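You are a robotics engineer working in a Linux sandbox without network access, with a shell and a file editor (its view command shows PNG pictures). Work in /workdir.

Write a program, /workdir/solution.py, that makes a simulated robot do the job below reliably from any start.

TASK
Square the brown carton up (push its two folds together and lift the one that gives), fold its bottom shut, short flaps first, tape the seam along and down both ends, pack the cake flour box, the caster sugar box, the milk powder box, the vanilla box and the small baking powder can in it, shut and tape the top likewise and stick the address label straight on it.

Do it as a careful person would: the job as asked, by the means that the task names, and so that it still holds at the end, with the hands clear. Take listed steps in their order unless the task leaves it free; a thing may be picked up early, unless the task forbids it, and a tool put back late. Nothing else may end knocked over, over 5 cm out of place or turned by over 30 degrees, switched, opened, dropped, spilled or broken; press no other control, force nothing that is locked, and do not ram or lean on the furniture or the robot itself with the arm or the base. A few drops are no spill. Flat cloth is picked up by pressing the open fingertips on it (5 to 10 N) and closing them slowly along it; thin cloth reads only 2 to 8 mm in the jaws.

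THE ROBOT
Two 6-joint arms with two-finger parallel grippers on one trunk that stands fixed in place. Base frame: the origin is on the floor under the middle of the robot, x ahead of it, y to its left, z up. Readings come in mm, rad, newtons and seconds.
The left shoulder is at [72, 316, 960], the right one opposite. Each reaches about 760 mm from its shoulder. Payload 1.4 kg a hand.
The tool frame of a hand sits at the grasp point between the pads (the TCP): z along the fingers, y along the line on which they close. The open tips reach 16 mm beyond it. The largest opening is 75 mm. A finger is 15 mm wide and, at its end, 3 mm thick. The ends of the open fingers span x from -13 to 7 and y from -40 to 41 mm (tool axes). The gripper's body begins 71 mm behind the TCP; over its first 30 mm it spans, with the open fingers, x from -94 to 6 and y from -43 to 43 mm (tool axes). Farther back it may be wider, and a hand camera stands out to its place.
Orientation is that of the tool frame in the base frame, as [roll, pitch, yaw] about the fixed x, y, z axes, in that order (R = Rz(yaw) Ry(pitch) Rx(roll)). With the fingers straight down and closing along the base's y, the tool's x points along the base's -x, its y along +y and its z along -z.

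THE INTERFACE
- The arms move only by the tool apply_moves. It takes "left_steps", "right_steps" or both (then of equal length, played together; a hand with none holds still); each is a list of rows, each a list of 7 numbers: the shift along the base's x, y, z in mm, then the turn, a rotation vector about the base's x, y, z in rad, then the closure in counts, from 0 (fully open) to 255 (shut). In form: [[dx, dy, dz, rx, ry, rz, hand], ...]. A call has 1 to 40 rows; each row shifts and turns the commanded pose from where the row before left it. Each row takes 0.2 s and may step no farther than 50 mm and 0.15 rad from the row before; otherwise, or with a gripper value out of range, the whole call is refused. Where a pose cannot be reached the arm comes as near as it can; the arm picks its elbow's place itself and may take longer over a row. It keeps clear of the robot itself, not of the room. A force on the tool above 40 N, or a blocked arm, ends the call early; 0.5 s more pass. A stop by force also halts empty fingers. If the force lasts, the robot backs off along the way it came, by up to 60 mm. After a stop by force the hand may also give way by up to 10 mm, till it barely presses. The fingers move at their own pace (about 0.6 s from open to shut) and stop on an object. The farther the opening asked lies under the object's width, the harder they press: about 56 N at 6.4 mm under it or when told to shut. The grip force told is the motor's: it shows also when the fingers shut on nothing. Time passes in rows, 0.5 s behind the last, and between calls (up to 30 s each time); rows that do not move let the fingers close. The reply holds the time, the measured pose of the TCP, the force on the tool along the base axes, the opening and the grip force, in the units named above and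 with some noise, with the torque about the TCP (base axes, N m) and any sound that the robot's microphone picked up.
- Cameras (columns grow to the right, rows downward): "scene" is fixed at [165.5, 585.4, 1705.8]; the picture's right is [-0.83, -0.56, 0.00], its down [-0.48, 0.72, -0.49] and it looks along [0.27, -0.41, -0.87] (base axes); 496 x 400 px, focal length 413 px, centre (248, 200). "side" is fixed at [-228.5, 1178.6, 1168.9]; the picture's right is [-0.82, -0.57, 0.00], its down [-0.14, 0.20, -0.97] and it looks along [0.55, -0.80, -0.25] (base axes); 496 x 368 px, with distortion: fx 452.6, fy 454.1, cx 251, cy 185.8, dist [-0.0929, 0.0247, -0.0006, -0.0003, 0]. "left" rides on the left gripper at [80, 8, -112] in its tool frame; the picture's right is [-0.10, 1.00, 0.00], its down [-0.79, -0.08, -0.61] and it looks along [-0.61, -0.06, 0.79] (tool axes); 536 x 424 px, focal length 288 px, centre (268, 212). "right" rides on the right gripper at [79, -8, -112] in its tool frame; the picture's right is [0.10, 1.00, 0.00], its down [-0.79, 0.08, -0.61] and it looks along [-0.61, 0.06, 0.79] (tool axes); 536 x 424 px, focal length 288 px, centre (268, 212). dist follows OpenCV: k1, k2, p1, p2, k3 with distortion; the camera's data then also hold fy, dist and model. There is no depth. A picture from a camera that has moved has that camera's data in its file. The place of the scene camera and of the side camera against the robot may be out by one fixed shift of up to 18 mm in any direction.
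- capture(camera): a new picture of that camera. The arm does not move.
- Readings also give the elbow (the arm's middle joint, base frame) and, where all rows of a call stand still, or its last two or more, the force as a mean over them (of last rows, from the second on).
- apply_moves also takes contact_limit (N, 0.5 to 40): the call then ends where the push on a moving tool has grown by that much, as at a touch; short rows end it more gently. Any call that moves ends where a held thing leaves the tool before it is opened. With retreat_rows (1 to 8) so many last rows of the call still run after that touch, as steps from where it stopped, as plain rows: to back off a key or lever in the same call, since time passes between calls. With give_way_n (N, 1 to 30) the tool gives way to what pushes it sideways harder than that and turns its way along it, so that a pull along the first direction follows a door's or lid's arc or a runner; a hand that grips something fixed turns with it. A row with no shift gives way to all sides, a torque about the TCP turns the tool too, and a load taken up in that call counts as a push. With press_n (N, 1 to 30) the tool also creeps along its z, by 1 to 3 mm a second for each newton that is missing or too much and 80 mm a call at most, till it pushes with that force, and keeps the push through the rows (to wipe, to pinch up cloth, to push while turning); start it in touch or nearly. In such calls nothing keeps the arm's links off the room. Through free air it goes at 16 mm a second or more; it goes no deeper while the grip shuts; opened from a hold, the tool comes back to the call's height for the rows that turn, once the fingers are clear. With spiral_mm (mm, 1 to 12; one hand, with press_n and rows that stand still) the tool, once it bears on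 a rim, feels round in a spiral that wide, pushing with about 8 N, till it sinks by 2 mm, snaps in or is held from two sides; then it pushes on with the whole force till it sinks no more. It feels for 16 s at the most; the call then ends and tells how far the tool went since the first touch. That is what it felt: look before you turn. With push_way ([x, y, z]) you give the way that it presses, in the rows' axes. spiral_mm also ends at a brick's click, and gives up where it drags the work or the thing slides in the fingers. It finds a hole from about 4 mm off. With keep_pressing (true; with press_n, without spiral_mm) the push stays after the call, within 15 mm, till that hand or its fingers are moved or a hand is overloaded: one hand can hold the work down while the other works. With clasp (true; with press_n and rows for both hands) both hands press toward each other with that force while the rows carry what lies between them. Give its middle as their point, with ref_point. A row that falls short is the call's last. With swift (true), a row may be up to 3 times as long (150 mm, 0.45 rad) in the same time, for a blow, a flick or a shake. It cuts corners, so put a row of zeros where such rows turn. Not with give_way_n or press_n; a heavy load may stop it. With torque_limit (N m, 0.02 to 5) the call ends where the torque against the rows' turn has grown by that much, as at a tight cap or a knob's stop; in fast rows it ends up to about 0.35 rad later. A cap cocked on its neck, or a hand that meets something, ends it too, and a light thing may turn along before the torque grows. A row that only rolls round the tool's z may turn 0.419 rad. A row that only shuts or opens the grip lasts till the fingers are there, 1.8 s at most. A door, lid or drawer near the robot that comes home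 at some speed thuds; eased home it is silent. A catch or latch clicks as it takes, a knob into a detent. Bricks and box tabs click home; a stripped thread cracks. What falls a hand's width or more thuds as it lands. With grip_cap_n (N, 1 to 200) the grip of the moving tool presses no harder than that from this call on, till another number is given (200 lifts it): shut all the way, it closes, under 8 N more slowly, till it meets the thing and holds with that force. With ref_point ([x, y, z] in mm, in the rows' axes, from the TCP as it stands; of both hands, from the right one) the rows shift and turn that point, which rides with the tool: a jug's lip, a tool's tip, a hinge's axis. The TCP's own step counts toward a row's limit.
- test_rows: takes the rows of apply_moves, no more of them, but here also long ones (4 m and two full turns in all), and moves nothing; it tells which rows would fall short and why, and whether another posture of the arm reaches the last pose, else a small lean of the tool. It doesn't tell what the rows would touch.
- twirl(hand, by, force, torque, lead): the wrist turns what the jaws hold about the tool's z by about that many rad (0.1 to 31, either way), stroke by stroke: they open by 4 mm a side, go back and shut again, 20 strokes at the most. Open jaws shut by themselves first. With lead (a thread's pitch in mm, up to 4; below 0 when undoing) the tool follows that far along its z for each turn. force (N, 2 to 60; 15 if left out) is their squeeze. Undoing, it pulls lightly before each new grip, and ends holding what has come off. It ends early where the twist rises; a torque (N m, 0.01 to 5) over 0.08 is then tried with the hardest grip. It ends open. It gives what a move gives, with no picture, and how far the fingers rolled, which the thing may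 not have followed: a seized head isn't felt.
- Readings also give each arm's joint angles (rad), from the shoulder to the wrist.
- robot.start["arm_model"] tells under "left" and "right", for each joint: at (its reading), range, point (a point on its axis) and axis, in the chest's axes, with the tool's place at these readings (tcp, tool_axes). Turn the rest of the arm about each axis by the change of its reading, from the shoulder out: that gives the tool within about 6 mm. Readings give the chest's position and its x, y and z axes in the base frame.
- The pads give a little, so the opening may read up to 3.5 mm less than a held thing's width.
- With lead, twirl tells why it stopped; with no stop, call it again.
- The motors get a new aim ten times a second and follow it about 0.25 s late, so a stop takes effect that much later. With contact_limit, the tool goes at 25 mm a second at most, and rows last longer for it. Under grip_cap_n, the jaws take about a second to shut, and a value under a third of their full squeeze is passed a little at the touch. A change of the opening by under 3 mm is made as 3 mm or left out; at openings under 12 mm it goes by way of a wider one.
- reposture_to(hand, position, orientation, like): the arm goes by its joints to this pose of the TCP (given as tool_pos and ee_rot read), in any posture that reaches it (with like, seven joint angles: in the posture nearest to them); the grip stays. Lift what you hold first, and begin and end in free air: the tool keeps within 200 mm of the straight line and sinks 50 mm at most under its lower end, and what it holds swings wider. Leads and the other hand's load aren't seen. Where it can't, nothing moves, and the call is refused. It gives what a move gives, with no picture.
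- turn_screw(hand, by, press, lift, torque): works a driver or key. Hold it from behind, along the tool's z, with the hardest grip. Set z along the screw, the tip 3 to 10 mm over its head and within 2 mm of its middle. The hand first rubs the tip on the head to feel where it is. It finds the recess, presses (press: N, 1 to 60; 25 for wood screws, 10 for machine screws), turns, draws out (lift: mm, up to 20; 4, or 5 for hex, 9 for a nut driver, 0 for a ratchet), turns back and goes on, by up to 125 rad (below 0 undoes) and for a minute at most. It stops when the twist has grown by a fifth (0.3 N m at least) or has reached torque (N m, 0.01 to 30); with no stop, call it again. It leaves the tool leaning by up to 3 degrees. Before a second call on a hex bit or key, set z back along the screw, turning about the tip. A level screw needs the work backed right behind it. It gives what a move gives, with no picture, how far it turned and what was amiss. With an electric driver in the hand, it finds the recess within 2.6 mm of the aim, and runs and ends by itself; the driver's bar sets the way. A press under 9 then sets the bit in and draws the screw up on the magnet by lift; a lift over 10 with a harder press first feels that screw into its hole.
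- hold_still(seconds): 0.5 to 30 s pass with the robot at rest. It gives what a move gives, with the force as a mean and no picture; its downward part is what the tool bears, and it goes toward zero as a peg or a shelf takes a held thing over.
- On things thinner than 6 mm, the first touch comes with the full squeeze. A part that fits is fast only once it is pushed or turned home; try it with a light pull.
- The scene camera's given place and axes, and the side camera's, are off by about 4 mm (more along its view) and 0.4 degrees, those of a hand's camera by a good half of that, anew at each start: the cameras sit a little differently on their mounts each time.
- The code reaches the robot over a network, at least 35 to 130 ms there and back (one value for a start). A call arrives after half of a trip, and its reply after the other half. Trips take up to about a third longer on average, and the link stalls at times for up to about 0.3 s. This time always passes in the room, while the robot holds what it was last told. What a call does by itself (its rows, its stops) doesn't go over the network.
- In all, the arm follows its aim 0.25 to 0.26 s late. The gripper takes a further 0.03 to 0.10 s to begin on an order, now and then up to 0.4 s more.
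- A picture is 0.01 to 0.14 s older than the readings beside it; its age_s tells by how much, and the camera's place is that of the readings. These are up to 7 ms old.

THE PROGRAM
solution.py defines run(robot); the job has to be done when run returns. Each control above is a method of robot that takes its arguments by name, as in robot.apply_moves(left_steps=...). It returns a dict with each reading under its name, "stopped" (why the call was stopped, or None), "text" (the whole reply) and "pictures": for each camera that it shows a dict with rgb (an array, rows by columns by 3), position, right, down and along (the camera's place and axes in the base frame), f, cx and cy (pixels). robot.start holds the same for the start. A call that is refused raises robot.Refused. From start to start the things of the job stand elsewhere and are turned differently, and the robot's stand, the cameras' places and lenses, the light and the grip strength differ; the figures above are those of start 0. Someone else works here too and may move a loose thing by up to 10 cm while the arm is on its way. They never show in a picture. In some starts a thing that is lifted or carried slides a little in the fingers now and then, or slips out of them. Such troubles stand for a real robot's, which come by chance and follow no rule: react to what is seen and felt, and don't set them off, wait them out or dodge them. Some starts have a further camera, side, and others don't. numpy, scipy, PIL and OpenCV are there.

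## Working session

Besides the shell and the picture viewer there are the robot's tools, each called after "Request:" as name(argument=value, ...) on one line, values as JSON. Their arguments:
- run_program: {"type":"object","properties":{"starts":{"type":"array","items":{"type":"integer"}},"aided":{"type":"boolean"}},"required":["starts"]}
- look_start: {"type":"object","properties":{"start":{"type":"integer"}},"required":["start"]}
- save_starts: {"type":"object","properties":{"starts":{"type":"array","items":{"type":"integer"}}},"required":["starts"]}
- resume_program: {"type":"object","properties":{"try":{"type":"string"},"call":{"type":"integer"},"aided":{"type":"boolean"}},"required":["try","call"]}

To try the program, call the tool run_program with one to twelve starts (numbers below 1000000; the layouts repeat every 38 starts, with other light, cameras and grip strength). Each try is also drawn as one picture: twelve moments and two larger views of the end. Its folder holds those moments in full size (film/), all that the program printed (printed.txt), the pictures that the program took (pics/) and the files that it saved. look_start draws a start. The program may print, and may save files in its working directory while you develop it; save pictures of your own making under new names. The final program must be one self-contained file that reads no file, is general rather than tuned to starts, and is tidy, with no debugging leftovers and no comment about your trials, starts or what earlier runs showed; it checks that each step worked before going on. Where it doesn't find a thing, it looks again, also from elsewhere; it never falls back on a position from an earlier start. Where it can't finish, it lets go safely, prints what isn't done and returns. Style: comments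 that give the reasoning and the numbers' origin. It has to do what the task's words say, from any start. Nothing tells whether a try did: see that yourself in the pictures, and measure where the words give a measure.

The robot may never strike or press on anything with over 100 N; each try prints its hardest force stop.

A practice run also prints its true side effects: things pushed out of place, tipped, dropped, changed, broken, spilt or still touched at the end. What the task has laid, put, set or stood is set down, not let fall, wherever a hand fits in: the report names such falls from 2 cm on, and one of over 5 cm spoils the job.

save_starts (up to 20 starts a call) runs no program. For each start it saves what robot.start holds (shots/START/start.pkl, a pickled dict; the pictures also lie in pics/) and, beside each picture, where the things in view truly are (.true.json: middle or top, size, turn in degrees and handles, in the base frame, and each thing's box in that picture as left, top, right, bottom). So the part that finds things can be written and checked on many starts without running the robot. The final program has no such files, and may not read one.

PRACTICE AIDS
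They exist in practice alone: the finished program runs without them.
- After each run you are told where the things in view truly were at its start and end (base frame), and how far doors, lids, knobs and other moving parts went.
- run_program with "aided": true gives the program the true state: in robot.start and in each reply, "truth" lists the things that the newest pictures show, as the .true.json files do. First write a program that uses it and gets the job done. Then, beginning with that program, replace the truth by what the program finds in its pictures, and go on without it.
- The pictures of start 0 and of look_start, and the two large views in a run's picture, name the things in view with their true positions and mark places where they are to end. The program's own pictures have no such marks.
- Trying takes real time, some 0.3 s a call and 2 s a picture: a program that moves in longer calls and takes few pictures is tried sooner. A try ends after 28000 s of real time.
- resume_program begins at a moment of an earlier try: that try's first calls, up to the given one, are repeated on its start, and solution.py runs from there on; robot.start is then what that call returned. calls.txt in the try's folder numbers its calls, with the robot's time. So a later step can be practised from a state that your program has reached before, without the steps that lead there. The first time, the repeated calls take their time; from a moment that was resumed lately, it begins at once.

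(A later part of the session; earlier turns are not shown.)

```bash
cd /workdir && cat src/j_tape.py src/m_label.py
```

```text
# ----------------------------------------------------------------------------------------------
# Taping. The left hand holds the carton while the gun comes up the right end and along the seam.
# The left end is out of the gun's reach, so the carton is turned round for a second strip.
# ----------------------------------------------------------------------------------------------
GUN_WEIGHT = 4.3    # N, as the arm reads it; it acts 10 mm ahead of the gun's middle
GUN_BALLS = np.vstack([rod(HANDLE - 62 * X, HANDLE + 58 * X, 16, 6), rod(ROLL, ROLL, 60, 1), rod((100, -30, 0), (100, -30, 0), 32, 1),
                       rod(ROLLER - 16 * Z, ROLLER + 16 * Z, 14, 3)])
GUN_JAWS = 50


def has_gun(arm):
    """Its handle reads 22 mm."""
    return 18 < arm.width < 25


def grip_gun(job, grasp):
    arm = job.arm[RIGHT]
    arm.grip = jaws(GUN_JAWS)
    job.approach({RIGHT: shifted(grasp, 70 * Z)}, TAPE_GUN)
    job.lead(RIGHT, shifted(grasp, 30 * Z), wait=1)
    job.settle(RIGHT, tries=2)
    job.lead(RIGHT, grasp, speed=80, wait=1)
    job.grip({RIGHT: SHUT}, wait=5)
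    require(has_gun(arm), "the fingers missed the gun's handle")


def release_gun(job, gun):
    job.grip({RIGHT: jaws(GUN_JAWS)}, wait=3)
    job.arm[RIGHT].held = None
    job.shift(RIGHT, 80 * Z)
    return job.locate(TAPE_GUN, gun, hands=[RIGHT])


def gun_slide(gun, goal):
    """The gun's places on its way to the goal, turning about the roll."""
    turn, start, end = azimuth(gun.R.T @ goal.R[:, 0]), gun.p + gun.R @ ROLL, goal.p + goal.R @ ROLL
    places = [(start + share * (end - start), rot(Z, share * turn) @ gun.R) for share in np.linspace(0, 1, 7)]
    return [gun.at(roll - R @ ROLL, R) for roll, R in places]


def gun_work(grasps, *choices, enough=EASY):
    """The hand at, and over, each of the poses that grasps(gun, *choice) gives."""
    return Work(lambda *choice: [{RIGHT: shifted(grasp, height * Z)} for grasp in grasps(*choice) for height in (0, 72)],
                *choices, touches=(TAPE_GUN, "board", "table"), width=GUN_JAWS, enough=enough)


TAKING_GUN = gun_work(lambda gun: [gun_grasp(gun)])


def slide_gun(job, goal):
    """A slanted hand tips the gun a little, so it is slanted only if it cannot reach it otherwise."""
    gun = job.things[TAPE_GUN]
    slant = job.choose(gun_work(lambda start, *slant: [gun_pivot_grasp(place, *slant) for place in (start, goal)],
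                                (0, 12, -12, 22), (10, 25), enough=0), gun)
    grip_gun(job, gun_pivot_grasp(gun, *slant))
    job.lead(RIGHT, *(gun_pivot_grasp(place, *slant) for place in gun_slide(gun, goal)[1:]), speed=80, wait=2)
    require(gun_lies_at(release_gun(job, goal), goal), "the gun did not come along")


def gun_lies_at(gun, goal):
    return np.linalg.norm((gun.p - goal.p)[:2]) < 18 and abs(azimuth(gun.R.T @ goal.R[:, 0])) < 8


def move_gun(job, why, goal):
    job.attempt(why, lambda: slide_gun(job, goal), lambda: find_gun(job), lambda: gun_lies_at(job.things[TAPE_GUN], goal))


def gun_resting_place(job):
    """As the gun lies, the wrist cannot take it the way round that taping needs: turn it, and well out of the carton's way."""
    gun, board, places = job.gun_home, job.things["board"], []
    for turn, ahead, right in product(range(-30, -76, -5), range(-30, 91, 15), range(0, 81, 10)):
        R = rot(Z, turn) @ gun.R
        goal = gun.at(gun.p + gun.R @ (ROLL + vec(ahead, -right, 0)) - R @ ROLL, R)
        way = np.vstack([carried(GUN_BALLS, *place.pose) for place in gun_slide(gun, goal)[2:]])
        on_board = np.abs((goal.p + R @ ROLLER - board.p) @ board.R)[:2] < (165, 135)
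        if on_board.all() and job.room.clearance(way, but=(TAPE_GUN, CARTON, "board", "table")) > 6:
            places.append((goal, (170 - ahead - right) / 400 - turn / 1000))
    place = job.best_place([TAKING_GUN, gun_work(lambda goal: [gun_pivot_grasp(goal)])], places)
    require(place, "there is no room to turn the tape gun")
    return place


def have_gun(job, hold):
    arm, job.hold = job.arm[RIGHT], hold
    arm.load, arm.touch, arm.held = (GUN_WEIGHT, hold[0] + hold[1] @ (10 * X)), hold[0] + hold[1] @ ROLLER, carried(GUN_BALLS, *hold)


def measure_hold(job):
    """The gun may slide or droop between the jaws. The hand's camera sees its roll, free of any error of the arm."""
    arm, (p, R) = job.arm[RIGHT], job.hold
    require(has_gun(arm), "the gun slipped out of the fingers")
    arm.held = None
    view = job.look(RIGHT)
    (view.p, view.R), view.doubt = hold_of(view, arm.pose()), ON_HAND
    for slips in ([(0, 0)], product((0, 10, 20, -10), (0, 10, 20, -10))):
        guesses = [GUN.at(rot(Y, -droop) @ p + slide * X, rot(Y, -droop) @ R) for slide, droop in slips]
        fits = [fitted(guess, (4, 1.5, 4, 1, 3, 0.3), [view], [], CLOSE_REACHES) for guess in guesses]
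        gun, views = max(fits, key=lambda fit: merit(*fit, []))
        if merit(gun, views, []) > 0.33:
            return have_gun(job, gun.pose)
    have_gun(job, job.hold)


def take_gun(job):
    if not job.suits([TAKING_GUN], find_gun(job)):
        slide_gun(job, job.gun_rest)
    gun = job.things[TAPE_GUN]
    grip_gun(job, gun_grasp(gun))
    have_gun(job, hold_of(job.forget(TAPE_GUN), gun_grasp(gun)))
    job.shift(RIGHT, 70 * Z, speed=60, wait=2)
    measure_hold(job)


def put_gun_down(job):
    job.travel({RIGHT: shifted(holding(job.gun_rest, job.hold), 70 * Z)}, wait=1)
    measure_hold(job)
    arm, pose = job.arm[RIGHT], holding(job.gun_rest, job.hold)
    job.lead(RIGHT, shifted(pose, 16 * Z), speed=80, wait=1)
    job.settle(RIGHT, tries=2)
    job.lead(RIGHT, shifted(pose, -2 * Z), speed=40, wait=1)
    arm.load = 0.0, 0 * Z
    job.lead(RIGHT, pose, speed=40, wait=1)
    release_gun(job, job.gun_rest)


def find_gun(job):
    """A gun that has slipped out lies under the hand, turned any way."""
    arm = job.arm[RIGHT]
    if arm.held is not None:
        arm.held, arm.load = None, (0.0, 0 * Z)
        job.note(TAPE_GUN, job.under_hand(RIGHT, job.gun_rest, job.hold))
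    return job.locate(TAPE_GUN, *(job.things[TAPE_GUN].changed(vec(0, 0, 0, 0, 0, turn)) for turn in (0, 90, 180, 270)), hands=[RIGHT])


STRADDLE = Work(lambda carton, lean: [{LEFT: astride(carton, height, lean)} for height in (0, 70)], (35, 42))
# The roller's way, as (along the seam, over the top, rake): to the end wall, up it, and round the corner in
# the air, since it would leap off the corner; then onto the top, along it, and up till the tape is cut.
# The tape bridges some 55 mm of card that the roller skips; this way skips 40.
TO_WALL, ON_WALL, UP_WALL = (-150, -49, -35), (-125, -49, -35), (-125, -24, -35)
STRIP_START, STRIP_END = -97, 50
ROUND_CORNER = (-128, -22, -35), (-138, -4, -30), (-132, 22, -15), (STRIP_START, 25, 5)
CUTTING = (STRIP_END, 12, 10), (STRIP_END, 46, 0), (STRIP_END - 12, 112, -20)
STRIP = Work(lambda carton: [{RIGHT: gun_grasp(gun_on(carton, *place))} for place in (TO_WALL, UP_WALL, *ROUND_CORNER[2:], *CUTTING[::2])],
             touches=(TAPE_GUN,), slack=-5)    # to bear the gun, the wrist is commanded 0.05 rad beyond its place
TAPING = [STRADDLE, STRIP]


def hold_shut(job):
    """A fingertip on each long flap, 55 mm from its crease; the jaws close as the flaps go down."""
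    carton, arm, (lean,) = job.carton, job.arm[LEFT], job.choose(STRADDLE)
    rest = min((carton.flaps[UP, NEAR] + carton.flaps[UP, FAR]) / 2, 80)

    def stage(angle, force, above=0.0):
        return (*astride(carton, 55 * cosd(angle) + CARD * (sind(angle) - 1) + above, lean), -force * Z,
                jaws(2 * (FLAP - 55 * sind(angle) + CARD * cosd(angle))))

    arm.grip, arm.touch = OPEN, TOE
    job.approach({LEFT: stage(rest, 0, 34)[:2], RIGHT: job.arm[RIGHT].aim}, still=(RIGHT,))
    job.lead(LEFT, stage(rest, 0), speed=60, wait=1)
    job.lead(LEFT, *(stage(rest + share * (90 - rest), 14 * share * sind(rest + share * (90 - rest))) for share in np.linspace(0.2, 1, 5)),
             stage(90, 17), speed=30, wait=2)
    job.note(CARTON, carton.folded(near=90, far=90, left=90, right=90))
    require(arm.point(TOE)[2] < carton.top[2] + 7, "the long flaps did not go down")


def rolling(job, place, aside, inward=0.0, down=0.0):
    """The waypoint that has the roller at this place, pressing toward the left end and down."""
    return *holding(gun_on(job.carton, *place, aside), job.hold), inward * job.carton.along - down * Z


def roller_offset(job):
    arm = job.arm[RIGHT]
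    return arm.point(arm.touch) - job.carton.top


def roll_braced(job, waypoints, force, **options):
    """The left hand meets the gun's push on the end wall with a force that rises to this."""
    brace = [(*job.arm[LEFT].aim, -17 * Z - force * (k == len(waypoints)) * job.carton.along) for k in range(1, len(waypoints) + 1)]
    job.follow({RIGHT: waypoints, LEFT: brace}, **options)


def tape_up_wall(job):
    """The tape takes within 10 mm of the middle, and then rips off its roll audibly. Returns how far aside that was."""
    job.travel({RIGHT: rolling(job, TO_WALL, 0)[:2]}, wait=1)
    measure_hold(job)
    drift = 0.0
    for seam in (0, 0, -8, 8):
        aside, job.heard = seam - drift, ""
        job.lead(RIGHT, rolling(job, TO_WALL, aside))
        job.settle(RIGHT, tries=2)
        # It takes on a wall from 4.5 N and on the top from 3 N; the joints' friction may swallow 3 N more.
        roll_braced(job, [rolling(job, ON_WALL, aside, force) for force in (0, 7.5)], 4, speed=40, wait=2)
        job.lead(RIGHT, rolling(job, UP_WALL, aside, 7.5, -0.5), speed=40, wait=1)
        if "rip" in job.heard:
            job.catch_up([RIGHT], Z)
            return seam
        drift = roller_offset(job) @ job.carton.away - aside
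        roll_braced(job, [rolling(job, place, aside) for place in (UP_WALL, TO_WALL)], 0, speed=60)
    raise Trouble("the tape does not take on the end wall")


def tape_along_top(job, seam):
    left, right, aside, down = job.arm[LEFT], job.arm[RIGHT], seam, 8.0
    roll_braced(job, [rolling(job, place, aside) for place in ROUND_CORNER], 0, speed=60, wait=1)
    job.lead(RIGHT, rolling(job, (STRIP_START, 6, 5), aside), speed=40, wait=1)
    job.lead(RIGHT, rolling(job, (STRIP_START, 10, 5), aside, 1, down), speed=40, wait=2)
    for along in (-55, -15, STRIP_END):
        require(roller_offset(job)[2] > -4, "the roller ran off the top")
        if along == STRIP_END:
            # By now the tape holds the flaps, and the left hand is in the gun's way.
            job.lead(LEFT, (*left.aim, 0 * Z), shifted(left.aim, 40 * (Z + job.carton.along)), speed=100)
            job.travel({LEFT: PARKED[LEFT]})
        aside -= 0.7 * (roller_offset(job) @ job.carton.away - seam)
        down = np.clip(down + 0.7 * (7 - GUN_WEIGHT - right.force[2]), 6, 13)
        job.lead(RIGHT, rolling(job, (along, 10, 10), aside, 1, down), speed=60, wait=2)
    job.lead(RIGHT, *(rolling(job, place, aside) for place in CUTTING), speed=100, wait=1)


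def tape_on(views, points, across, normal):
    """For each point of a line on the card, whether there is tape: it is far less blue than the card 44 mm to either side."""
    shown = np.zeros(len(points), bool)
    for view in views:
        pixels = view.project(points[:, None] + np.outer((-14, -8, 8, 14, -48, -40, 40, 48), across))
        red, _, blue = np.moveaxis(cv2.remap(cv2.blur(view.rgb, (3, 3)), np.float32(pixels), None, cv2.INTER_LINEAR) + 10.0, -1, 0)
        blueness = np.log(blue / red)
        facing = unit(view.p - points[0]) @ normal > 0.2
        shown |= facing & view.shows(pixels).all(1) & (np.median(blueness[:, 4:], 1) - np.median(blueness[:, :4], 1) > 0.15)
    return shown


def check_strip(job):
    """The strip is to run from 40 mm down the right end to beyond the middle of the top."""
    carton, views = job.locate(CARTON), []
    corner = carton.top - (LONG / 2 + CARD) * carton.along
    for swing, along in ((45, 85), (15, 45), (70, 120)):
        views += job.pictures(corner + along * carton.along - 10 * Z, [RIGHT], swing, 420)
        on_top = tape_on(views, corner + np.outer(range(10, 131, 10), carton.along), carton.away, Z)
        on_wall = tape_on(views, corner - np.outer(range(12, 41, 7), Z), carton.away, -carton.along)
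        if on_top.all() and on_wall.all():
            break
    if on_top.mean() > 0.5:
        job.note(CARTON, carton.folded(**dict.fromkeys(WALLS, 90)).but(taped=(*carton.taped, UP)))
    require(on_top.all() and on_wall.all(), "the tape has not taken everywhere")


def tape_right_half(job, later):
    arrange(job, TAPING, later)
    take_gun(job)
    hold_shut(job)
    tape_along_top(job, tape_up_wall(job))
    put_gun_down(job)
    check_strip(job)


def tape_seam(job, later):
    def look_again():
        arm = job.arm[RIGHT]
        if arm.held is not None:
            (put_gun_down if has_gun(arm) else find_gun)(job)
        job.locate(CARTON)

    job.attempt("tape the seam", lambda: tape_right_half(job, []), look_again, tries=5)
    turn_round(job, job.standing_place(TAPING, later, job.carton))
    job.attempt("tape the seam's other half", lambda: tape_right_half(job, later), look_again, tries=5)
# ----------------------------------------------------------------------------------------------
# The label. As the leaflet shows it: lengthwise on one long flap, centred, from the edge to the seam.
# ----------------------------------------------------------------------------------------------
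LABEL_BITE = 20.0    # the label overhangs the feeder's peel bar by some 28 mm
LABEL_BALLS = np.array(list(product((-13, 37, 87), (-30, 30), (-8,), (16.0,))))


def label_axes(skew):
    """The tool's axes in those of the pinched end; the hand is skewed to stay clear of the robot."""
    return rot(Z, skew) @ frame(X, y=Z)


def label_jaws(pitch):
    """The opening at which the upper fingertip passes 6 mm over the label while the lower one is 4 mm under it."""
    return (LABEL_BITE * sind(pitch) + 10) / cosd(pitch)


def label_pinch(label, skew, pitch, width, bend=0.0, back=0.0, height=0.0):
    """The lower finger's face under the free end, which is bent up about the first third; or so far back from there and over it."""
    end = label.p + label.R @ (LABEL_LENGTH / 3 * vec(-0.5 - cosd(bend), 0, sind(bend)) + vec(-back, 0, height))
    R = label.R @ rot(Y, pitch)
    return with_point(end + R @ vec(LABEL_BITE, 0, width / 2), R @ label_axes(skew))


def before_label(label, pitch, skew, height):
    return label_pinch(label, skew, pitch, label_jaws(pitch), 0, LABEL_BITE * cosd(pitch) + 7, height)


class HangingLabel(Thing):
    """The label in the jaws, with p at the fingertips: from its pinched third on, the other two droop."""

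    spread = (5, 5, 2, 2, 2, 4, 8, 8)

    def __init__(self, p, R):
        self.p, self.R, self.droops = p, R, vec(15, 3)

    def changed(self, by):
        by = np.pad(by, (0, 8 - len(by)))
        return super().changed(by).but(droops=self.droops + by[6:])

    def boxes(self):
        thirds, start = [], -LABEL_BITE * X
        for droop in np.cumsum([0, *self.droops]):
            R = rot(Y, droop)
            thirds.append(Box(start + LABEL_LENGTH / 6 * R[:, 0], R, (LABEL_LENGTH / 3, LABEL_WIDTH, 0.4)))
            start = start + LABEL_LENGTH / 3 * R[:, 0]
        return self.placed(thirds)

    solids = boxes

    def edges(self):
        """Its outline: the creases between the thirds do not show."""
        ends, faces = box_edges(self.boxes())
        kept = [12 * third + edge for third in range(3) for edge in range(4)] + [4, 6, 29, 31]
        return ends[kept], faces[kept]


def label_place(carton):
    """On the long flap to the right, its free end toward the robot."""
    along = carton.along * np.sign(carton.along[0])
    return LABEL.at(carton.top + 36 * cross(along, Z), np.column_stack([along, cross(Z, along), Z]))


def laying(carton, hold, back, height):
    """The hand with the label's far end dipped by 25 degrees, the pinched end so far back from its place and over it."""
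    place = label_place(carton)
    return holding(place.at(place.p + place.R @ vec(LABEL_BITE - LABEL_LENGTH / 2 - back, 0, height), place.R @ rot(Y, 25)), hold)


def label_press(carton, tilt, along, height):
    place = label_place(carton)
    return touching(place.p + place.R @ vec(along, 0, height), Z, pointing(tilt, azimuth(place.p - vec(60, -300, 0))))


# The far end touches first; then the hand comes down on an arc about it, opens a little and draws back.
LAYING_ARC = (-18, 85), (-16, 52), (-7, 35), (-2, 20), (0, 6)
DRAWING_BACK = (12, 9), (40, 10), (60, 50)
PINCHING = Work(lambda label, *choice: [{RIGHT: before_label(label, *choice, height)} for height in (-4, 40, 90)],
                (35, 45, 53, 60, 65), (15, 24, 5), touches=(ADDRESS, LABEL_FEEDER), width=40, enough=2 * ENOUGH)
PRESSING = Work(lambda carton, tilt: [{RIGHT: label_press(carton, tilt, along, height)} for along, height in ((-45, 0), (45, 0), (0, 40))],
                (20, 32, 44), touches=(ADDRESS,))


def take_label(job, pitch, skew):
    """The hand cannot lie level here. So the lower finger first lifts the free end, which the jaws then bend down."""
    label, arm, width = job.things[ADDRESS], job.arm[RIGHT], label_jaws(pitch)

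    def pose(opening, bend, height=0.0):
        return *label_pinch(label, skew, pitch, opening, bend, 0, height), 0 * Z, jaws(opening)

    arm.grip, arm.touch = jaws(width), TIP
    job.approach({RIGHT: before_label(label, pitch, skew, 40)}, ADDRESS)
    view = job.look(RIGHT)
    view.doubt = ON_HAND
    label = fitted(label, (4, 4, 4, 0, 0, 2), [view], [], CLOSE_REACHES)[0]
    job.lead(RIGHT, before_label(label, pitch, skew, -4), speed=60, wait=1)
    job.settle(RIGHT, tries=2)
    job.lead(RIGHT, pose(width, 0, -4), speed=30, wait=1)
    job.lead(RIGHT, *(pose(share * width, (1 - share) * pitch) for share in np.linspace(0.9, 0, 10)), speed=15, wait=3)
    require(arm.width < 2, "the fingers caught the feeder")
    del job.room.things[ADDRESS]
    arm.held = carried(LABEL_BALLS, TIP, label_axes(skew).T)
    job.lead(RIGHT, pose(0, pitch, 40), pose(0, pitch, 85), speed=40, wait=1)


def measure_label(job, hold):
    """The other hand's camera tells whether the label came along, and how it has shifted and turned between the pads."""
    arm, views = job.arm[RIGHT], []
    guess, arm.held = HangingLabel(arm.point(hold[0]), arm.pose()[1] @ hold[1]), LABEL_BALLS[:0]
    for swing in (0, -40, 30):
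        views += job.pictures(guess.p + 45 * guess.R[:, 0] - 10 * Z, [LEFT], swing, 330)
        label, sure = found(guess, views, [], grid(16, 16, 4), range(-12, 13, 4))
        if sure >= SURE:
            p, R = hold_of(label, guess.pose)
            return hold[0] + hold[1] @ (p * [1, 1, 0]), hold[1] @ rot(Z, azimuth(R[:, 0]))
    raise Trouble("the label is not in the fingers")


def lay_label(job):
    arm, (pitch, skew) = job.arm[RIGHT], job.choose(PINCHING, job.things[ADDRESS])
    hold = TIP, label_axes(skew).T
    works = [Work(lambda carton: [{RIGHT: laying(carton, hold, *place)} for place in LAYING_ARC[::4] + DRAWING_BACK[1:]]), PRESSING]
    arrange(job, works, headings=range(35, 81, 5))
    take_label(job, pitch, skew)
    try:
        job.travel({RIGHT: laying(job.carton, hold, *LAYING_ARC[0])})
        job.settle(RIGHT, tries=2)
        hold = measure_label(job, hold)
        job.lead(RIGHT, *(laying(job.carton, hold, *place) for place in LAYING_ARC), speed=30, wait=1)
    finally:
        arm.held = None
    job.grip({RIGHT: jaws(10)}, wait=4)
    job.lead(RIGHT, *(laying(job.carton, hold, *place) for place in DRAWING_BACK), speed=30)


def press_label(job):
    carton, arm, (tilt,) = job.carton, job.arm[RIGHT], job.choose(PRESSING)
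    arm.grip, arm.touch = SHUT, TIP
    job.approach({RIGHT: label_press(carton, tilt, 0, 40)})
    for along in (38, 0, -38):
        job.lead(RIGHT, *((*label_press(carton, tilt, along, height), -force * Z) for height, force in ((15, 0), (-2, 0), (-2, 7))), speed=40, wait=3)
        job.lead(RIGHT, (*label_press(carton, tilt, along, 0), 0 * Z), label_press(carton, tilt, along, 15), speed=60)
    job.lead(RIGHT, label_press(carton, tilt, -38, 40))
    label = job.locate(ADDRESS, label_place(carton))
    return abs(azimuth(label.R.T @ label_place(carton).R[:, 0]))


def stick_label(job):
    on_feeder = job.things[ADDRESS]
    job.attempt("lay the label on", lambda: lay_label(job), lambda: job.locate(ADDRESS, on_feeder, hands=[RIGHT]))
    require(job.attempt("press the label down", lambda: press_label(job)) < 6, "the label is askew")
```

```bash
cd /workdir && cat src/c_sight.py src/i_shut.py
```

```text
# ----------------------------------------------------------------------------------------------
# Seeing: a thing of known shape is laid over the pictures so that its edges fall on theirs.
# ----------------------------------------------------------------------------------------------
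# The twelve edges of a unit cube: their ends, and the normals of the two faces that meet there.
CUBE_FACES = np.array([[a * u, b * v] for u, v in ((Y, Z), (Z, X), (X, Y)) for a, b in product((-1, 1), repeat=2)])
CUBE_ENDS = np.array([[(u + v + s * cross(u, v)) / 2 for s in (-1, 1)] for u, v in CUBE_FACES])


def box_edges(boxes):
    return (np.vstack([box.p + (CUBE_ENDS * box.size) @ box.R.T for box in boxes] + [np.zeros((0, 2, 3))]),
            np.vstack([CUBE_FACES @ box.R.T for box in boxes] + [np.zeros((0, 2, 3))]))


def ring_edges(middle, radius, facing):
    """A level circle as edges of some 6 mm; facing is 1 for a top's rim and -1 for a foot's."""
    count = int(radius)
    angles = np.linspace(0, 2 * np.pi, count + 1)
    out = np.column_stack([np.cos(angles), np.sin(angles), 0 * angles])
    rim = middle + radius / np.cos(np.pi / count) * out
    return np.stack([rim[:-1], rim[1:]], 1), np.stack([(out[:-1] + out[1:]) / 2, np.tile(facing * Z, (count, 1))], 1)


class Thing:
    """A rigid thing. In its own axes: boxes and rings that show as edges, and boxes for its bulk.

    A coloured one has paint: its hue (degrees), its least saturation, and points that show them.
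    """

    paint = None
    spread = (10, 10, 3, 0, 0, 6)    # how far a first guess of its figures (see changed) may be off

    def __init__(self, p, parts=(), rings=(), bulk=None, paint=None):
        self.p, self.R, self.parts, self.bulk, self.paint = vec(*p), np.eye(3), parts, bulk or parts, paint
        self.own_edges = [np.vstack(rows) for rows in zip(box_edges(parts), *(ring_edges(*ring) for ring in rings))]

    pose = property(lambda self: (self.p, self.R))

    def but(self, **changes):
        other = copy(self)
        vars(other).update(changes)
        return other

    def at(self, p, R):
        return self.but(p=p, R=R)

    def changed(self, by):
        """Shifted by the first three figures (mm) and turned by the next three (degrees)."""
        return self.at(self.p + by[:3], turned(np.radians(by[3:6])) @ self.R)

    def placed(self, boxes):
        return [Box(self.p + self.R @ box.p, self.R @ box.R, box.size) for box in boxes]

    def boxes(self):
        return self.placed(self.bulk)

    def solids(self):
        return self.placed(self.parts)

    def edges(self):
        return self.p + self.own_edges[0] @ self.R.T, self.own_edges[1] @ self.R.T

    def variants(self):
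        return [self]

    def matched(self, views, others):
        return fitted(self, self.spread, views, others)

    def refined(self, views, corrected, others):
        return self, corrected


def crossed(starts, ends, boxes):
    """Which of the straight lines from starts to ends touch one of the boxes."""
    if not boxes:
        return np.zeros(len(starts), bool)
    axes, half = np.array([box.R for box in boxes]), np.array([box.size for box in boxes])[:, None] / 2
    start, way = (starts - np.array([box.p for box in boxes])[:, None]) @ axes, (ends - starts) @ axes + 1e-9
    low, high = (-half - start) / way, (half - start) / way
    enter, leave = np.minimum(low, high).max(2), np.maximum(low, high).min(2)
    return ((enter < leave) & (leave > 0) & (enter < 1)).any(0)


class Spots:
    """Points along a thing's edges, step mm apart, but for edges that lie flush with another face."""

    def __init__(self, thing, step=8.0, only=None):
        ends, faces = thing.edges()
        counts = np.round(np.linalg.norm(ends[:, 1] - ends[:, 0], axis=1) / step + 0.05).astype(int)
        counts = np.maximum(counts, np.linalg.norm(ends[:, 1] - ends[:, 0], axis=1) > 5)
        if only is not None:
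            counts *= np.isin(np.arange(len(counts)), only)
        edge = np.repeat(np.arange(len(counts)), counts)
        share = (np.arange(len(edge)) - (np.cumsum(counts) - counts)[edge] + 0.5) / counts[edge]
        points, self.solids = ends[edge, 0] + share[:, None] * (ends[edge, 1] - ends[edge, 0]), thing.solids()
        beyond = [points + 1.2 * faces[edge, k] - 0.6 * faces[edge, 1 - k] for k in (0, 1)]
        kept = ~(crossed(beyond[0], beyond[0], self.solids) | crossed(beyond[1], beyond[1], self.solids))
        self.edge, self.share, self.points, self.faces = edge[kept], share[kept, None], points[kept], faces[edge[kept]]
        self.along = ends[self.edge, 1] - ends[self.edge, 0]
        self.along /= np.linalg.norm(self.along, axis=1, keepdims=True)

    def on(self, thing):
        """The same points, on the thing as changed."""
        ends = thing.edges()[0][self.edge]
        return ends[:, 0] + self.share * (ends[:, 1] - ends[:, 0])

    def unhidden(self, view, others):
        facing = np.einsum("nki,ni->nk", self.faces, view.p - self.points).max(1) > 0
        return facing & ~crossed(self.points + 0.4 * self.faces.sum(1), view.p, self.solids + others)

    def seen(self, view, others):
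        """The numbers of the points that a picture shows, their pixels, and the edges' normals there."""
        pixels = view.project(self.points)
        which = np.flatnonzero(view.shows(pixels) & self.unhidden(view, others))
        along = view.project(self.points[which] + self.along[which]) - pixels[which]
        return which, pixels[which], along[:, ::-1] * [-1, 1] / (np.linalg.norm(along, axis=1, keepdims=True) + 1e-9)


def edge_strength(gradients, normals):
    """How clear an edge with these normals is (0 to 1); the table's grain makes about 0.02 a pixel."""
    x, y = normals[..., :1], normals[..., 1:]
    across, along = gradients[..., :3] * x + gradients[..., 3:] * y, gradients[..., 3:] * x - gradients[..., :3] * y
    steep = np.maximum(np.linalg.norm(across, axis=-1) - 1.5 * np.linalg.norm(along, axis=-1), 0)
    return steep / (steep + 0.035)


def nearest_edges(view, pixels, normals, reach):
    """For each pixel, how far along its normal the likeliest edge within about reach lies, and its strength."""
    offsets = np.arange(-np.ceil(2 * reach) - 1, np.ceil(2 * reach) + 1.1, 0.5 if reach < 2 else 1)
    lines, along = pixels[:, None] + offsets[:, None] * normals[:, None], normals[:, None, ::-1] * [-1, 1]
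    strength = edge_strength(sum(view.gradients_at(lines + k * along) for k in (-2, 0, 2)) / 3, normals[:, None])
    before, here, after = strength[:, :-2], strength[:, 1:-1], strength[:, 2:]
    peaks = here * (here >= before) * (here > after)
    best = np.arange(len(pixels)), (peaks * np.exp(-0.5 * (offsets[1:-1] / reach) ** 2)).argmax(1)
    between_steps = (after - before)[best] / np.maximum(2 * (2 * here - before - after)[best], 1e-6)
    return offsets[1:-1][best[1]] + np.clip(between_steps, -0.5, 0.5) * (offsets[1] - offsets[0]), peaks[best]


def support(thing, views, others, only=None, reach=1.2):
    """The summed strength of the pictures' edges that lie on the thing's, and the number of points seen."""
    spots, total, count = Spots(thing, only=only), 0.0, 0
    for view in views:
        _, pixels, normals = spots.seen(view, others)
        if len(pixels):
            offset, strength = nearest_edges(view, pixels, normals, reach)
            total, count = total + strength @ np.exp(-0.5 * (offset / reach) ** 2), count + len(pixels)
    return total, count


def edge_equations(thing, free, views, others, reach):
    """Normal matrix and gradient of the edges' misfit, over the thing's free figures and the cameras' poses."""
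    spots, count = Spots(thing), int(free.sum())
    slopes = np.stack([spots.on(thing.changed(0.1 * one)) - spots.points for one in np.eye(len(free))[free]], 2) / 0.1
    matrix, gradient = np.zeros((count + 6 * len(views),) * 2), np.zeros(count + 6 * len(views))
    for i, view in enumerate(views):
        which, pixels, normals = spots.seen(view, others)
        if len(which):
            offset, strength = nearest_edges(view, pixels, normals, reach)
            by_point, by_camera = (np.einsum("nk,nki->ni", normals, s) for s in pixel_slopes(view, spots.points[which]))
            rows = np.hstack([np.einsum("ni,nij->nj", by_point, slopes[which]), by_camera])
            weight = strength / (1 + (offset / reach) ** 2) / reach ** 2
            mine = np.r_[:count, count + 6 * i:count + 6 * i + 6]
            matrix[np.ix_(mine, mine)] += rows.T * weight @ rows
            gradient[mine] -= rows.T @ (weight * offset)
    return matrix, gradient


def fitted(thing, spread, views, others, reaches=(4, 3, 3, 2, 2, 1.5, 1.2, 1, 1)):
    """The thing moved onto the edges, and the pictures' poses with the play that this shows.

    spread tells by how much each of the thing's figures may be off.
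    """
    spread = np.asarray(spread, float)
    free, views = spread > 0, [copy(view) for view in views]
    stiffness = block_diag(np.diag(spread[free] ** -2), *(np.linalg.inv(view.doubt) for view in views))
    moved, count = np.zeros(len(stiffness)), int(free.sum())
    for reach in reaches:
        matrix, gradient = edge_equations(thing, free, views, others, reach)
        step = -np.linalg.solve(matrix + stiffness, gradient + stiffness @ moved)
        moved += step
        thing = thing.changed(np.eye(len(free))[free].T @ step[:count])
        for view, own in zip(views, step[count:].reshape(-1, 6)):
            view.p, view.R = view.p + own[:3], turned(own[3:]) @ view.R
    return thing, views


# For a thing close to a hand, seen by its camera: what counts is its place relative to the hand.
ON_HAND, CLOSE_REACHES = np.diag(np.repeat([0.3, 0.001], 3) ** 2), (8, 6, 4, 3, 3, 2, 2, 1.5, 1.2, 1)


def paint_shown(thing, view, shifts=np.zeros((1, 3))):
    """For each shift, how far the picture has the thing's colour where it would then be (0 to 1)."""
    if thing.paint is None:
        return np.zeros(len(shifts))
    hue, saturation, points = thing.paint
    return view.coloured(view.project(thing.p + points @ thing.R.T + shifts[:, None]), hue, saturation).mean(1)


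def likeliest(thing, views, shifts, turns, count):
    """The best few, with their scores, of all places that a thing takes by these shifts and turns (degrees) about the upright."""
    scores, seen = np.zeros((2, len(turns), len(shifts)))
    for k, turn in enumerate(turns):
        turned_thing = thing.changed(vec(0, 0, 0, 0, 0, turn))
        spots = Spots(turned_thing, 14.0)
        for view in views:
            which = spots.unhidden(view, [])
            pixels = view.project(spots.points[which] + shifts[:, None])
            middle = spots.points[which] + shifts.mean(0)
            along = view.project(middle + spots.along[which]) - view.project(middle)
            scores[k] += view.near_edges(pixels, np.arctan2(along[:, 1], along[:, 0])).sum(1)
            scores[k] += 0.6 * len(middle) * paint_shown(turned_thing, view, shifts)
            seen[k] += view.shows(pixels).sum(1)
    # Else clutter that is in many pictures would outscore the thing where it is in few.
    scores /= seen + len(spots.points)
    found = []
    for _ in range(count):
        k, j = np.unravel_index(scores.argmax(), scores.shape)
        found.append((scores[k, j], thing.changed(np.r_[shifts[j], 0, 0, turns[k]])))
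        scores[np.ix_(np.abs(turns - turns[k]) < 7, np.linalg.norm(shifts - shifts[j], axis=1) < 14)] = -np.inf
    return found


def grid(ahead, across, step):
    """Level shifts of up to so many mm ahead or back, and to either side."""
    return np.array(list(product(*(step * np.arange(-int(far / step), int(far / step) + 1) for far in (ahead, across)), [0.0])))


def merit(thing, views, others):
    """How well the pictures bear a thing out. Chance gives up to 0.4 or so; little in view counts as little."""
    total, seen = np.transpose([support(thing, [view], others) for view in views])
    colour = seen @ [paint_shown(thing, view)[0] for view in views]
    return (total.sum() if thing.paint is None else 0.6 * total.sum() + 0.7 * colour) / (seen.sum() + 15)


def found(thing, views, others, shifts, turns, count=3):
    """The best fit from among the likeliest places, and its merit."""
    guesses = [guess for variant in thing.variants() for guess in likeliest(variant, views, shifts, np.asarray(turns, float), count)]
    fits = [guess.matched(views, others) for _, guess in sorted(guesses, key=lambda pair: -pair[0])[:count]]
    best, corrected = max(fits, key=lambda fit: merit(*fit, others))
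    best, corrected = best.refined(views, corrected, others)
    return best, merit(best, corrected, others)
# ----------------------------------------------------------------------------------------------
# Folding an end shut. Each flap is creased beyond its place and held, since it springs back.
# ----------------------------------------------------------------------------------------------
SHORT_TILTS = {LEFT: (22, 10, 34), RIGHT: (26, 36, 46)}
FLAT_ENOUGH = 84    # a long flap jams against the side of a short one that stands up more than this


def backstop(carton, hand, tilt, gap):
    """The fingertip on its end wall, just under the crease."""
    return short_flap_push(carton, hand, 0, tilt, gap, -14)


def short_flap_work(hand):
    def stages(carton, tilt):
        pushes = [short_flap_push(carton, hand, angle, tilt) for angle in (-10, 45, 90, 120, 160)]
        return [{hand: pose} for pose in (backstop(carton, hand, tilt, 15), *pushes)]

    return Work(stages, SHORT_TILTS[hand])


SHORT_FLAP = {hand: short_flap_work(hand) for hand in SIDE}


def ready_for_short_flaps(job):
    arrange(job, SHORT_FLAP.values(), shutting(job))
    for arm in job.arm.values():
        arm.grip, arm.touch = SHUT, TIP
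    return job.carton, {hand: job.choose(SHORT_FLAP[hand])[0] for hand in SIDE}


def bend_short_flap(job, hand):
    """A fresh crease takes 3 N, and less than 1 N slides the carton: the other hand backs it.

    The flap is pushed down a little as well, or the two pushes would tip the carton.
    """
    (carton, tilts), other = ready_for_short_flaps(job), OTHER[hand]
    first, inward = carton.flaps[UP, hand], -SIDE[hand] * carton.along

    def stage(angle, gap=0.0, force=0.0):
        return {hand: (*short_flap_push(carton, hand, angle, tilts[hand], gap, 61), force * (inward - 0.25 * Z)),
                other: (*backstop(carton, other, tilts[other], gap), -0.9 * force * inward)}

    job.approach({either: pose[:2] for either, pose in stage(first, 24).items()})
    job.lead_both(stage(first, -2), speed=70, wait=1)
    job.lead_both(*(stage(first + more, -2, force) for more, force in ((3, 2), (6, 4.5), (16, 5), (28, 5), (45, 3.5), (65, 1.5), (85, 0))),
                  speed=50, wait=5)
    job.lead_both(stage(60), stage(35, 6), stage(25, 30), speed=90)
    job.locate(CARTON, carton.folded(**{hand: 35}))
    require(bent(job.carton, hand), "the flap did not keep its crease")


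def bent(carton, hand):
    return carton.flaps[UP, hand] > 15


def fold_short_flaps(job, deep):
    """Once both are bent they are pushed on together, so that the pushes cancel."""
    carton, tilts = ready_for_short_flaps(job)

    def stage(angles, gap=0.0):
        return {hand: short_flap_push(carton, hand, angle, tilts[hand], gap) for hand, angle in zip(SIDE, np.broadcast_to(angles, 2))}

    first = [carton.flaps[UP, hand] for hand in SIDE]
    job.approach(stage(first, 22))
    job.lead_both(*map(stage, np.linspace(first, [deep, deep], 8)), speed=90, wait=2)
    job.pause(CREEP)
    rest = 0.55 * deep
    job.lead_both(*map(stage, np.linspace(deep, rest - 10, 5)[1:]), stage(rest - 10, 30), speed=90)
    carton = job.locate(CARTON, carton.folded(left=rest, right=rest))
    require(min(carton.flaps[UP, hand] for hand in SIDE) > 52, "a short flap is not folded")


def end_pinch(carton, wall, angle):
    """The left jaws round a long flap's end: turned about the seam, they bend it without pushing the carton."""
    return flap_pinch(carton, wall, angle, 76 if wall == NEAR else 79, 98, 55)


# The far flap cannot go as far as the near one, for the hand would meet that.
CREASED_TO = {NEAR: (74, 70, 66), FAR: (54, 50, 46)}


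def creasing(wall):
    def stages(carton, most):
        first = carton.flaps[UP, wall]
        return [{LEFT: backed(end_pinch(carton, wall, angle), by)}
                for angle, by in ((first, 50), (first, 0), (0.6 * most, 50), (0.5 * most, 0), (most, 0))]

    return Work(stages, CREASED_TO[wall])


CREASE = {wall: creasing(wall) for wall in (NEAR, FAR)}


def short_flap_hold(carton, twist, lean, height):
    """The right hand's sloping side across both short flaps, out of the near flap's way."""
    return sole_down(carton.top + 31 * carton.away + height * Z, rot(Z, twist) @ carton.away, lean)


HOLD_SHORT_FLAPS = Work(lambda carton, lean, twist: [{RIGHT: short_flap_hold(carton, twist, lean, height)} for height in (-6, 80)],
                        (10, 15), (88, 80, 96))


def crease(job, wall):
    flaps = job.carton.flaps
    # Over the goods the short flaps cannot be creased enough to stay down: the right hand holds them.
    hold = max(flaps[UP, NEAR], flaps[UP, FAR]) < 20 and min(flaps[UP, hand] for hand in SIDE) < FLAT_ENOUGH
    arrange(job, [CREASE[wall]] + [HOLD_SHORT_FLAPS] * int(hold), [CREASE[FAR], FLATTEN, *TAPING])
    carton, arm, (most,) = job.carton, job.arm[LEFT], job.choose(CREASE[wall])
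    first, rest = carton.flaps[UP, wall], 0.58 * most
    goals = {LEFT: backed(end_pinch(carton, wall, first), 48)}
    if hold:
        lean, twist = job.choose(HOLD_SHORT_FLAPS)
        job.arm[RIGHT].grip, job.arm[RIGHT].touch = SHUT, SOLE
        job.approach({RIGHT: short_flap_hold(carton, twist, lean, 62)})
        job.lead(RIGHT, short_flap_hold(carton, twist, lean, 35), (*short_flap_hold(carton, twist, lean, -6), -4 * Z), speed=60, wait=1)
        job.note(CARTON, carton.folded(left=90, right=90))
        goals[RIGHT] = job.arm[RIGHT].aim
    arm.grip, arm.touch = jaws(32), 0 * Z
    job.approach(goals, still=(RIGHT,))
    job.lead(LEFT, end_pinch(carton, wall, first), speed=70, wait=1)
    job.grip({LEFT: SHUT}, wait=5)
    require(1 < arm.width < 6, "the fingers missed the flap")
    # Pressing down with 5 N keeps the carton on the table.
    angles = np.linspace(first, most, 9)
    job.lead(LEFT, *((*end_pinch(carton, wall, angle), -5 * Z) for angle in angles[:5]), speed=60, wait=int(hold))
    if hold:
        job.lead(RIGHT, (*short_flap_hold(carton, twist, lean, 10), 0 * Z), short_flap_hold(carton, twist, lean, 80), speed=100)
        job.travel({RIGHT: PARKED[RIGHT]})
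    job.lead(LEFT, *(end_pinch(carton, wall, angle) for angle in angles[5:]), speed=60, wait=1)
    job.pause(CREEP / 2)
    job.lead(LEFT, end_pinch(carton, wall, (most + rest) / 2), (*end_pinch(carton, wall, rest), 0 * Z), speed=70)
    job.grip({LEFT: jaws(30)}, wait=3)
    job.lead(LEFT, backed(end_pinch(carton, wall, rest), 50))
    job.locate(CARTON, job.carton.folded(**{wall: 0.5 * most}))
    require(creased(job.carton, wall), "the flap did not keep its crease")


def creased(carton, wall):
    """Pressed from above, two flaps that both stand steeper than some 30 degrees lock under the hand."""
    return carton.flaps[UP, wall] > (33 if wall == NEAR else 16)


def long_flap_press(carton, twist, height, aside=0.0):
    """The left hand's sloping side across the edges of both long flaps."""
    return sole_down(carton.top + 55 * carton.along + aside * carton.away + height * Z, rot(Z, twist) @ carton.away, 15)


FLATTEN = Work(lambda carton, twist: [{LEFT: long_flap_press(carton, twist, height)} for height in (0, 90)], (15, 5, 25))


def flatten(job):
    """Press both long flaps right down, so that they spring back no farther than the jaws can span."""
    arrange(job, [FLATTEN], TAPING)
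    carton, arm, (twist,) = job.carton, job.arm[LEFT], job.choose(FLATTEN)
    near, far = carton.flaps[UP, NEAR], carton.flaps[UP, FAR]
    first, second = FLAP * cosd(min(near, far)), FLAP * cosd(max(near, far))
    # The hand follows the arc of the edge that it meets first; else friction would drag the carton along.
    aside = FLAP * (sind(near) - sind(far))
    arm.grip, arm.touch = SHUT, SOLE
    job.approach({LEFT: long_flap_press(carton, twist, first + 22, aside)})
    job.lead(LEFT, (*long_flap_press(carton, twist, first - 6, aside), -Z), speed=40, wait=1)
    job.lead(LEFT, *((*long_flap_press(carton, twist, height), -force * Z)
                     for height, force in ((second - 8, 8), (min(36, second - 16), 13), (0, 13))), speed=25, wait=1)
    job.pause(CREEP)
    job.lead(LEFT, *((*long_flap_press(carton, twist, height), -force * Z) for height, force in ((25, 3), (45, 0), (75, 0))), speed=70)
    job.locate(CARTON, carton.folded(near=50, far=50, left=88, right=88))
    require(flattened(job.carton), "the long flaps stand up too far")


def flattened(carton):
    return carton.flaps[UP, NEAR] + carton.flaps[UP, FAR] > 80 and min(carton.flaps[UP, NEAR], carton.flaps[UP, FAR]) > 36


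def shutting(job):
    """All that is done to an end, for which one place is best."""
    return [*SHORT_FLAP.values(), *CREASE.values(), FLATTEN, *TAPING] + [HOLD_SHORT_FLAPS] * bool(job.packed)


def fold_shut(job, deep):
    """Short flaps first, bent in to deep degrees, then the long ones."""
    for hand in SIDE:
        job.attempt("bend a short flap", lambda: bend_short_flap(job, hand), done=lambda: bent(job.carton, hand))
    job.attempt("fold the short flaps", lambda: fold_short_flaps(job, deep))
    # The near flap comes up once more, in case folding the far one has pushed it back.
    for wall in (NEAR, FAR, NEAR):
        if not creased(job.carton, wall):
            job.attempt("fold a long flap", lambda: crease(job, wall), done=lambda: creased(job.carton, wall))
    job.attempt("press the long flaps down", lambda: flatten(job), done=lambda: flattened(job.carton))
```

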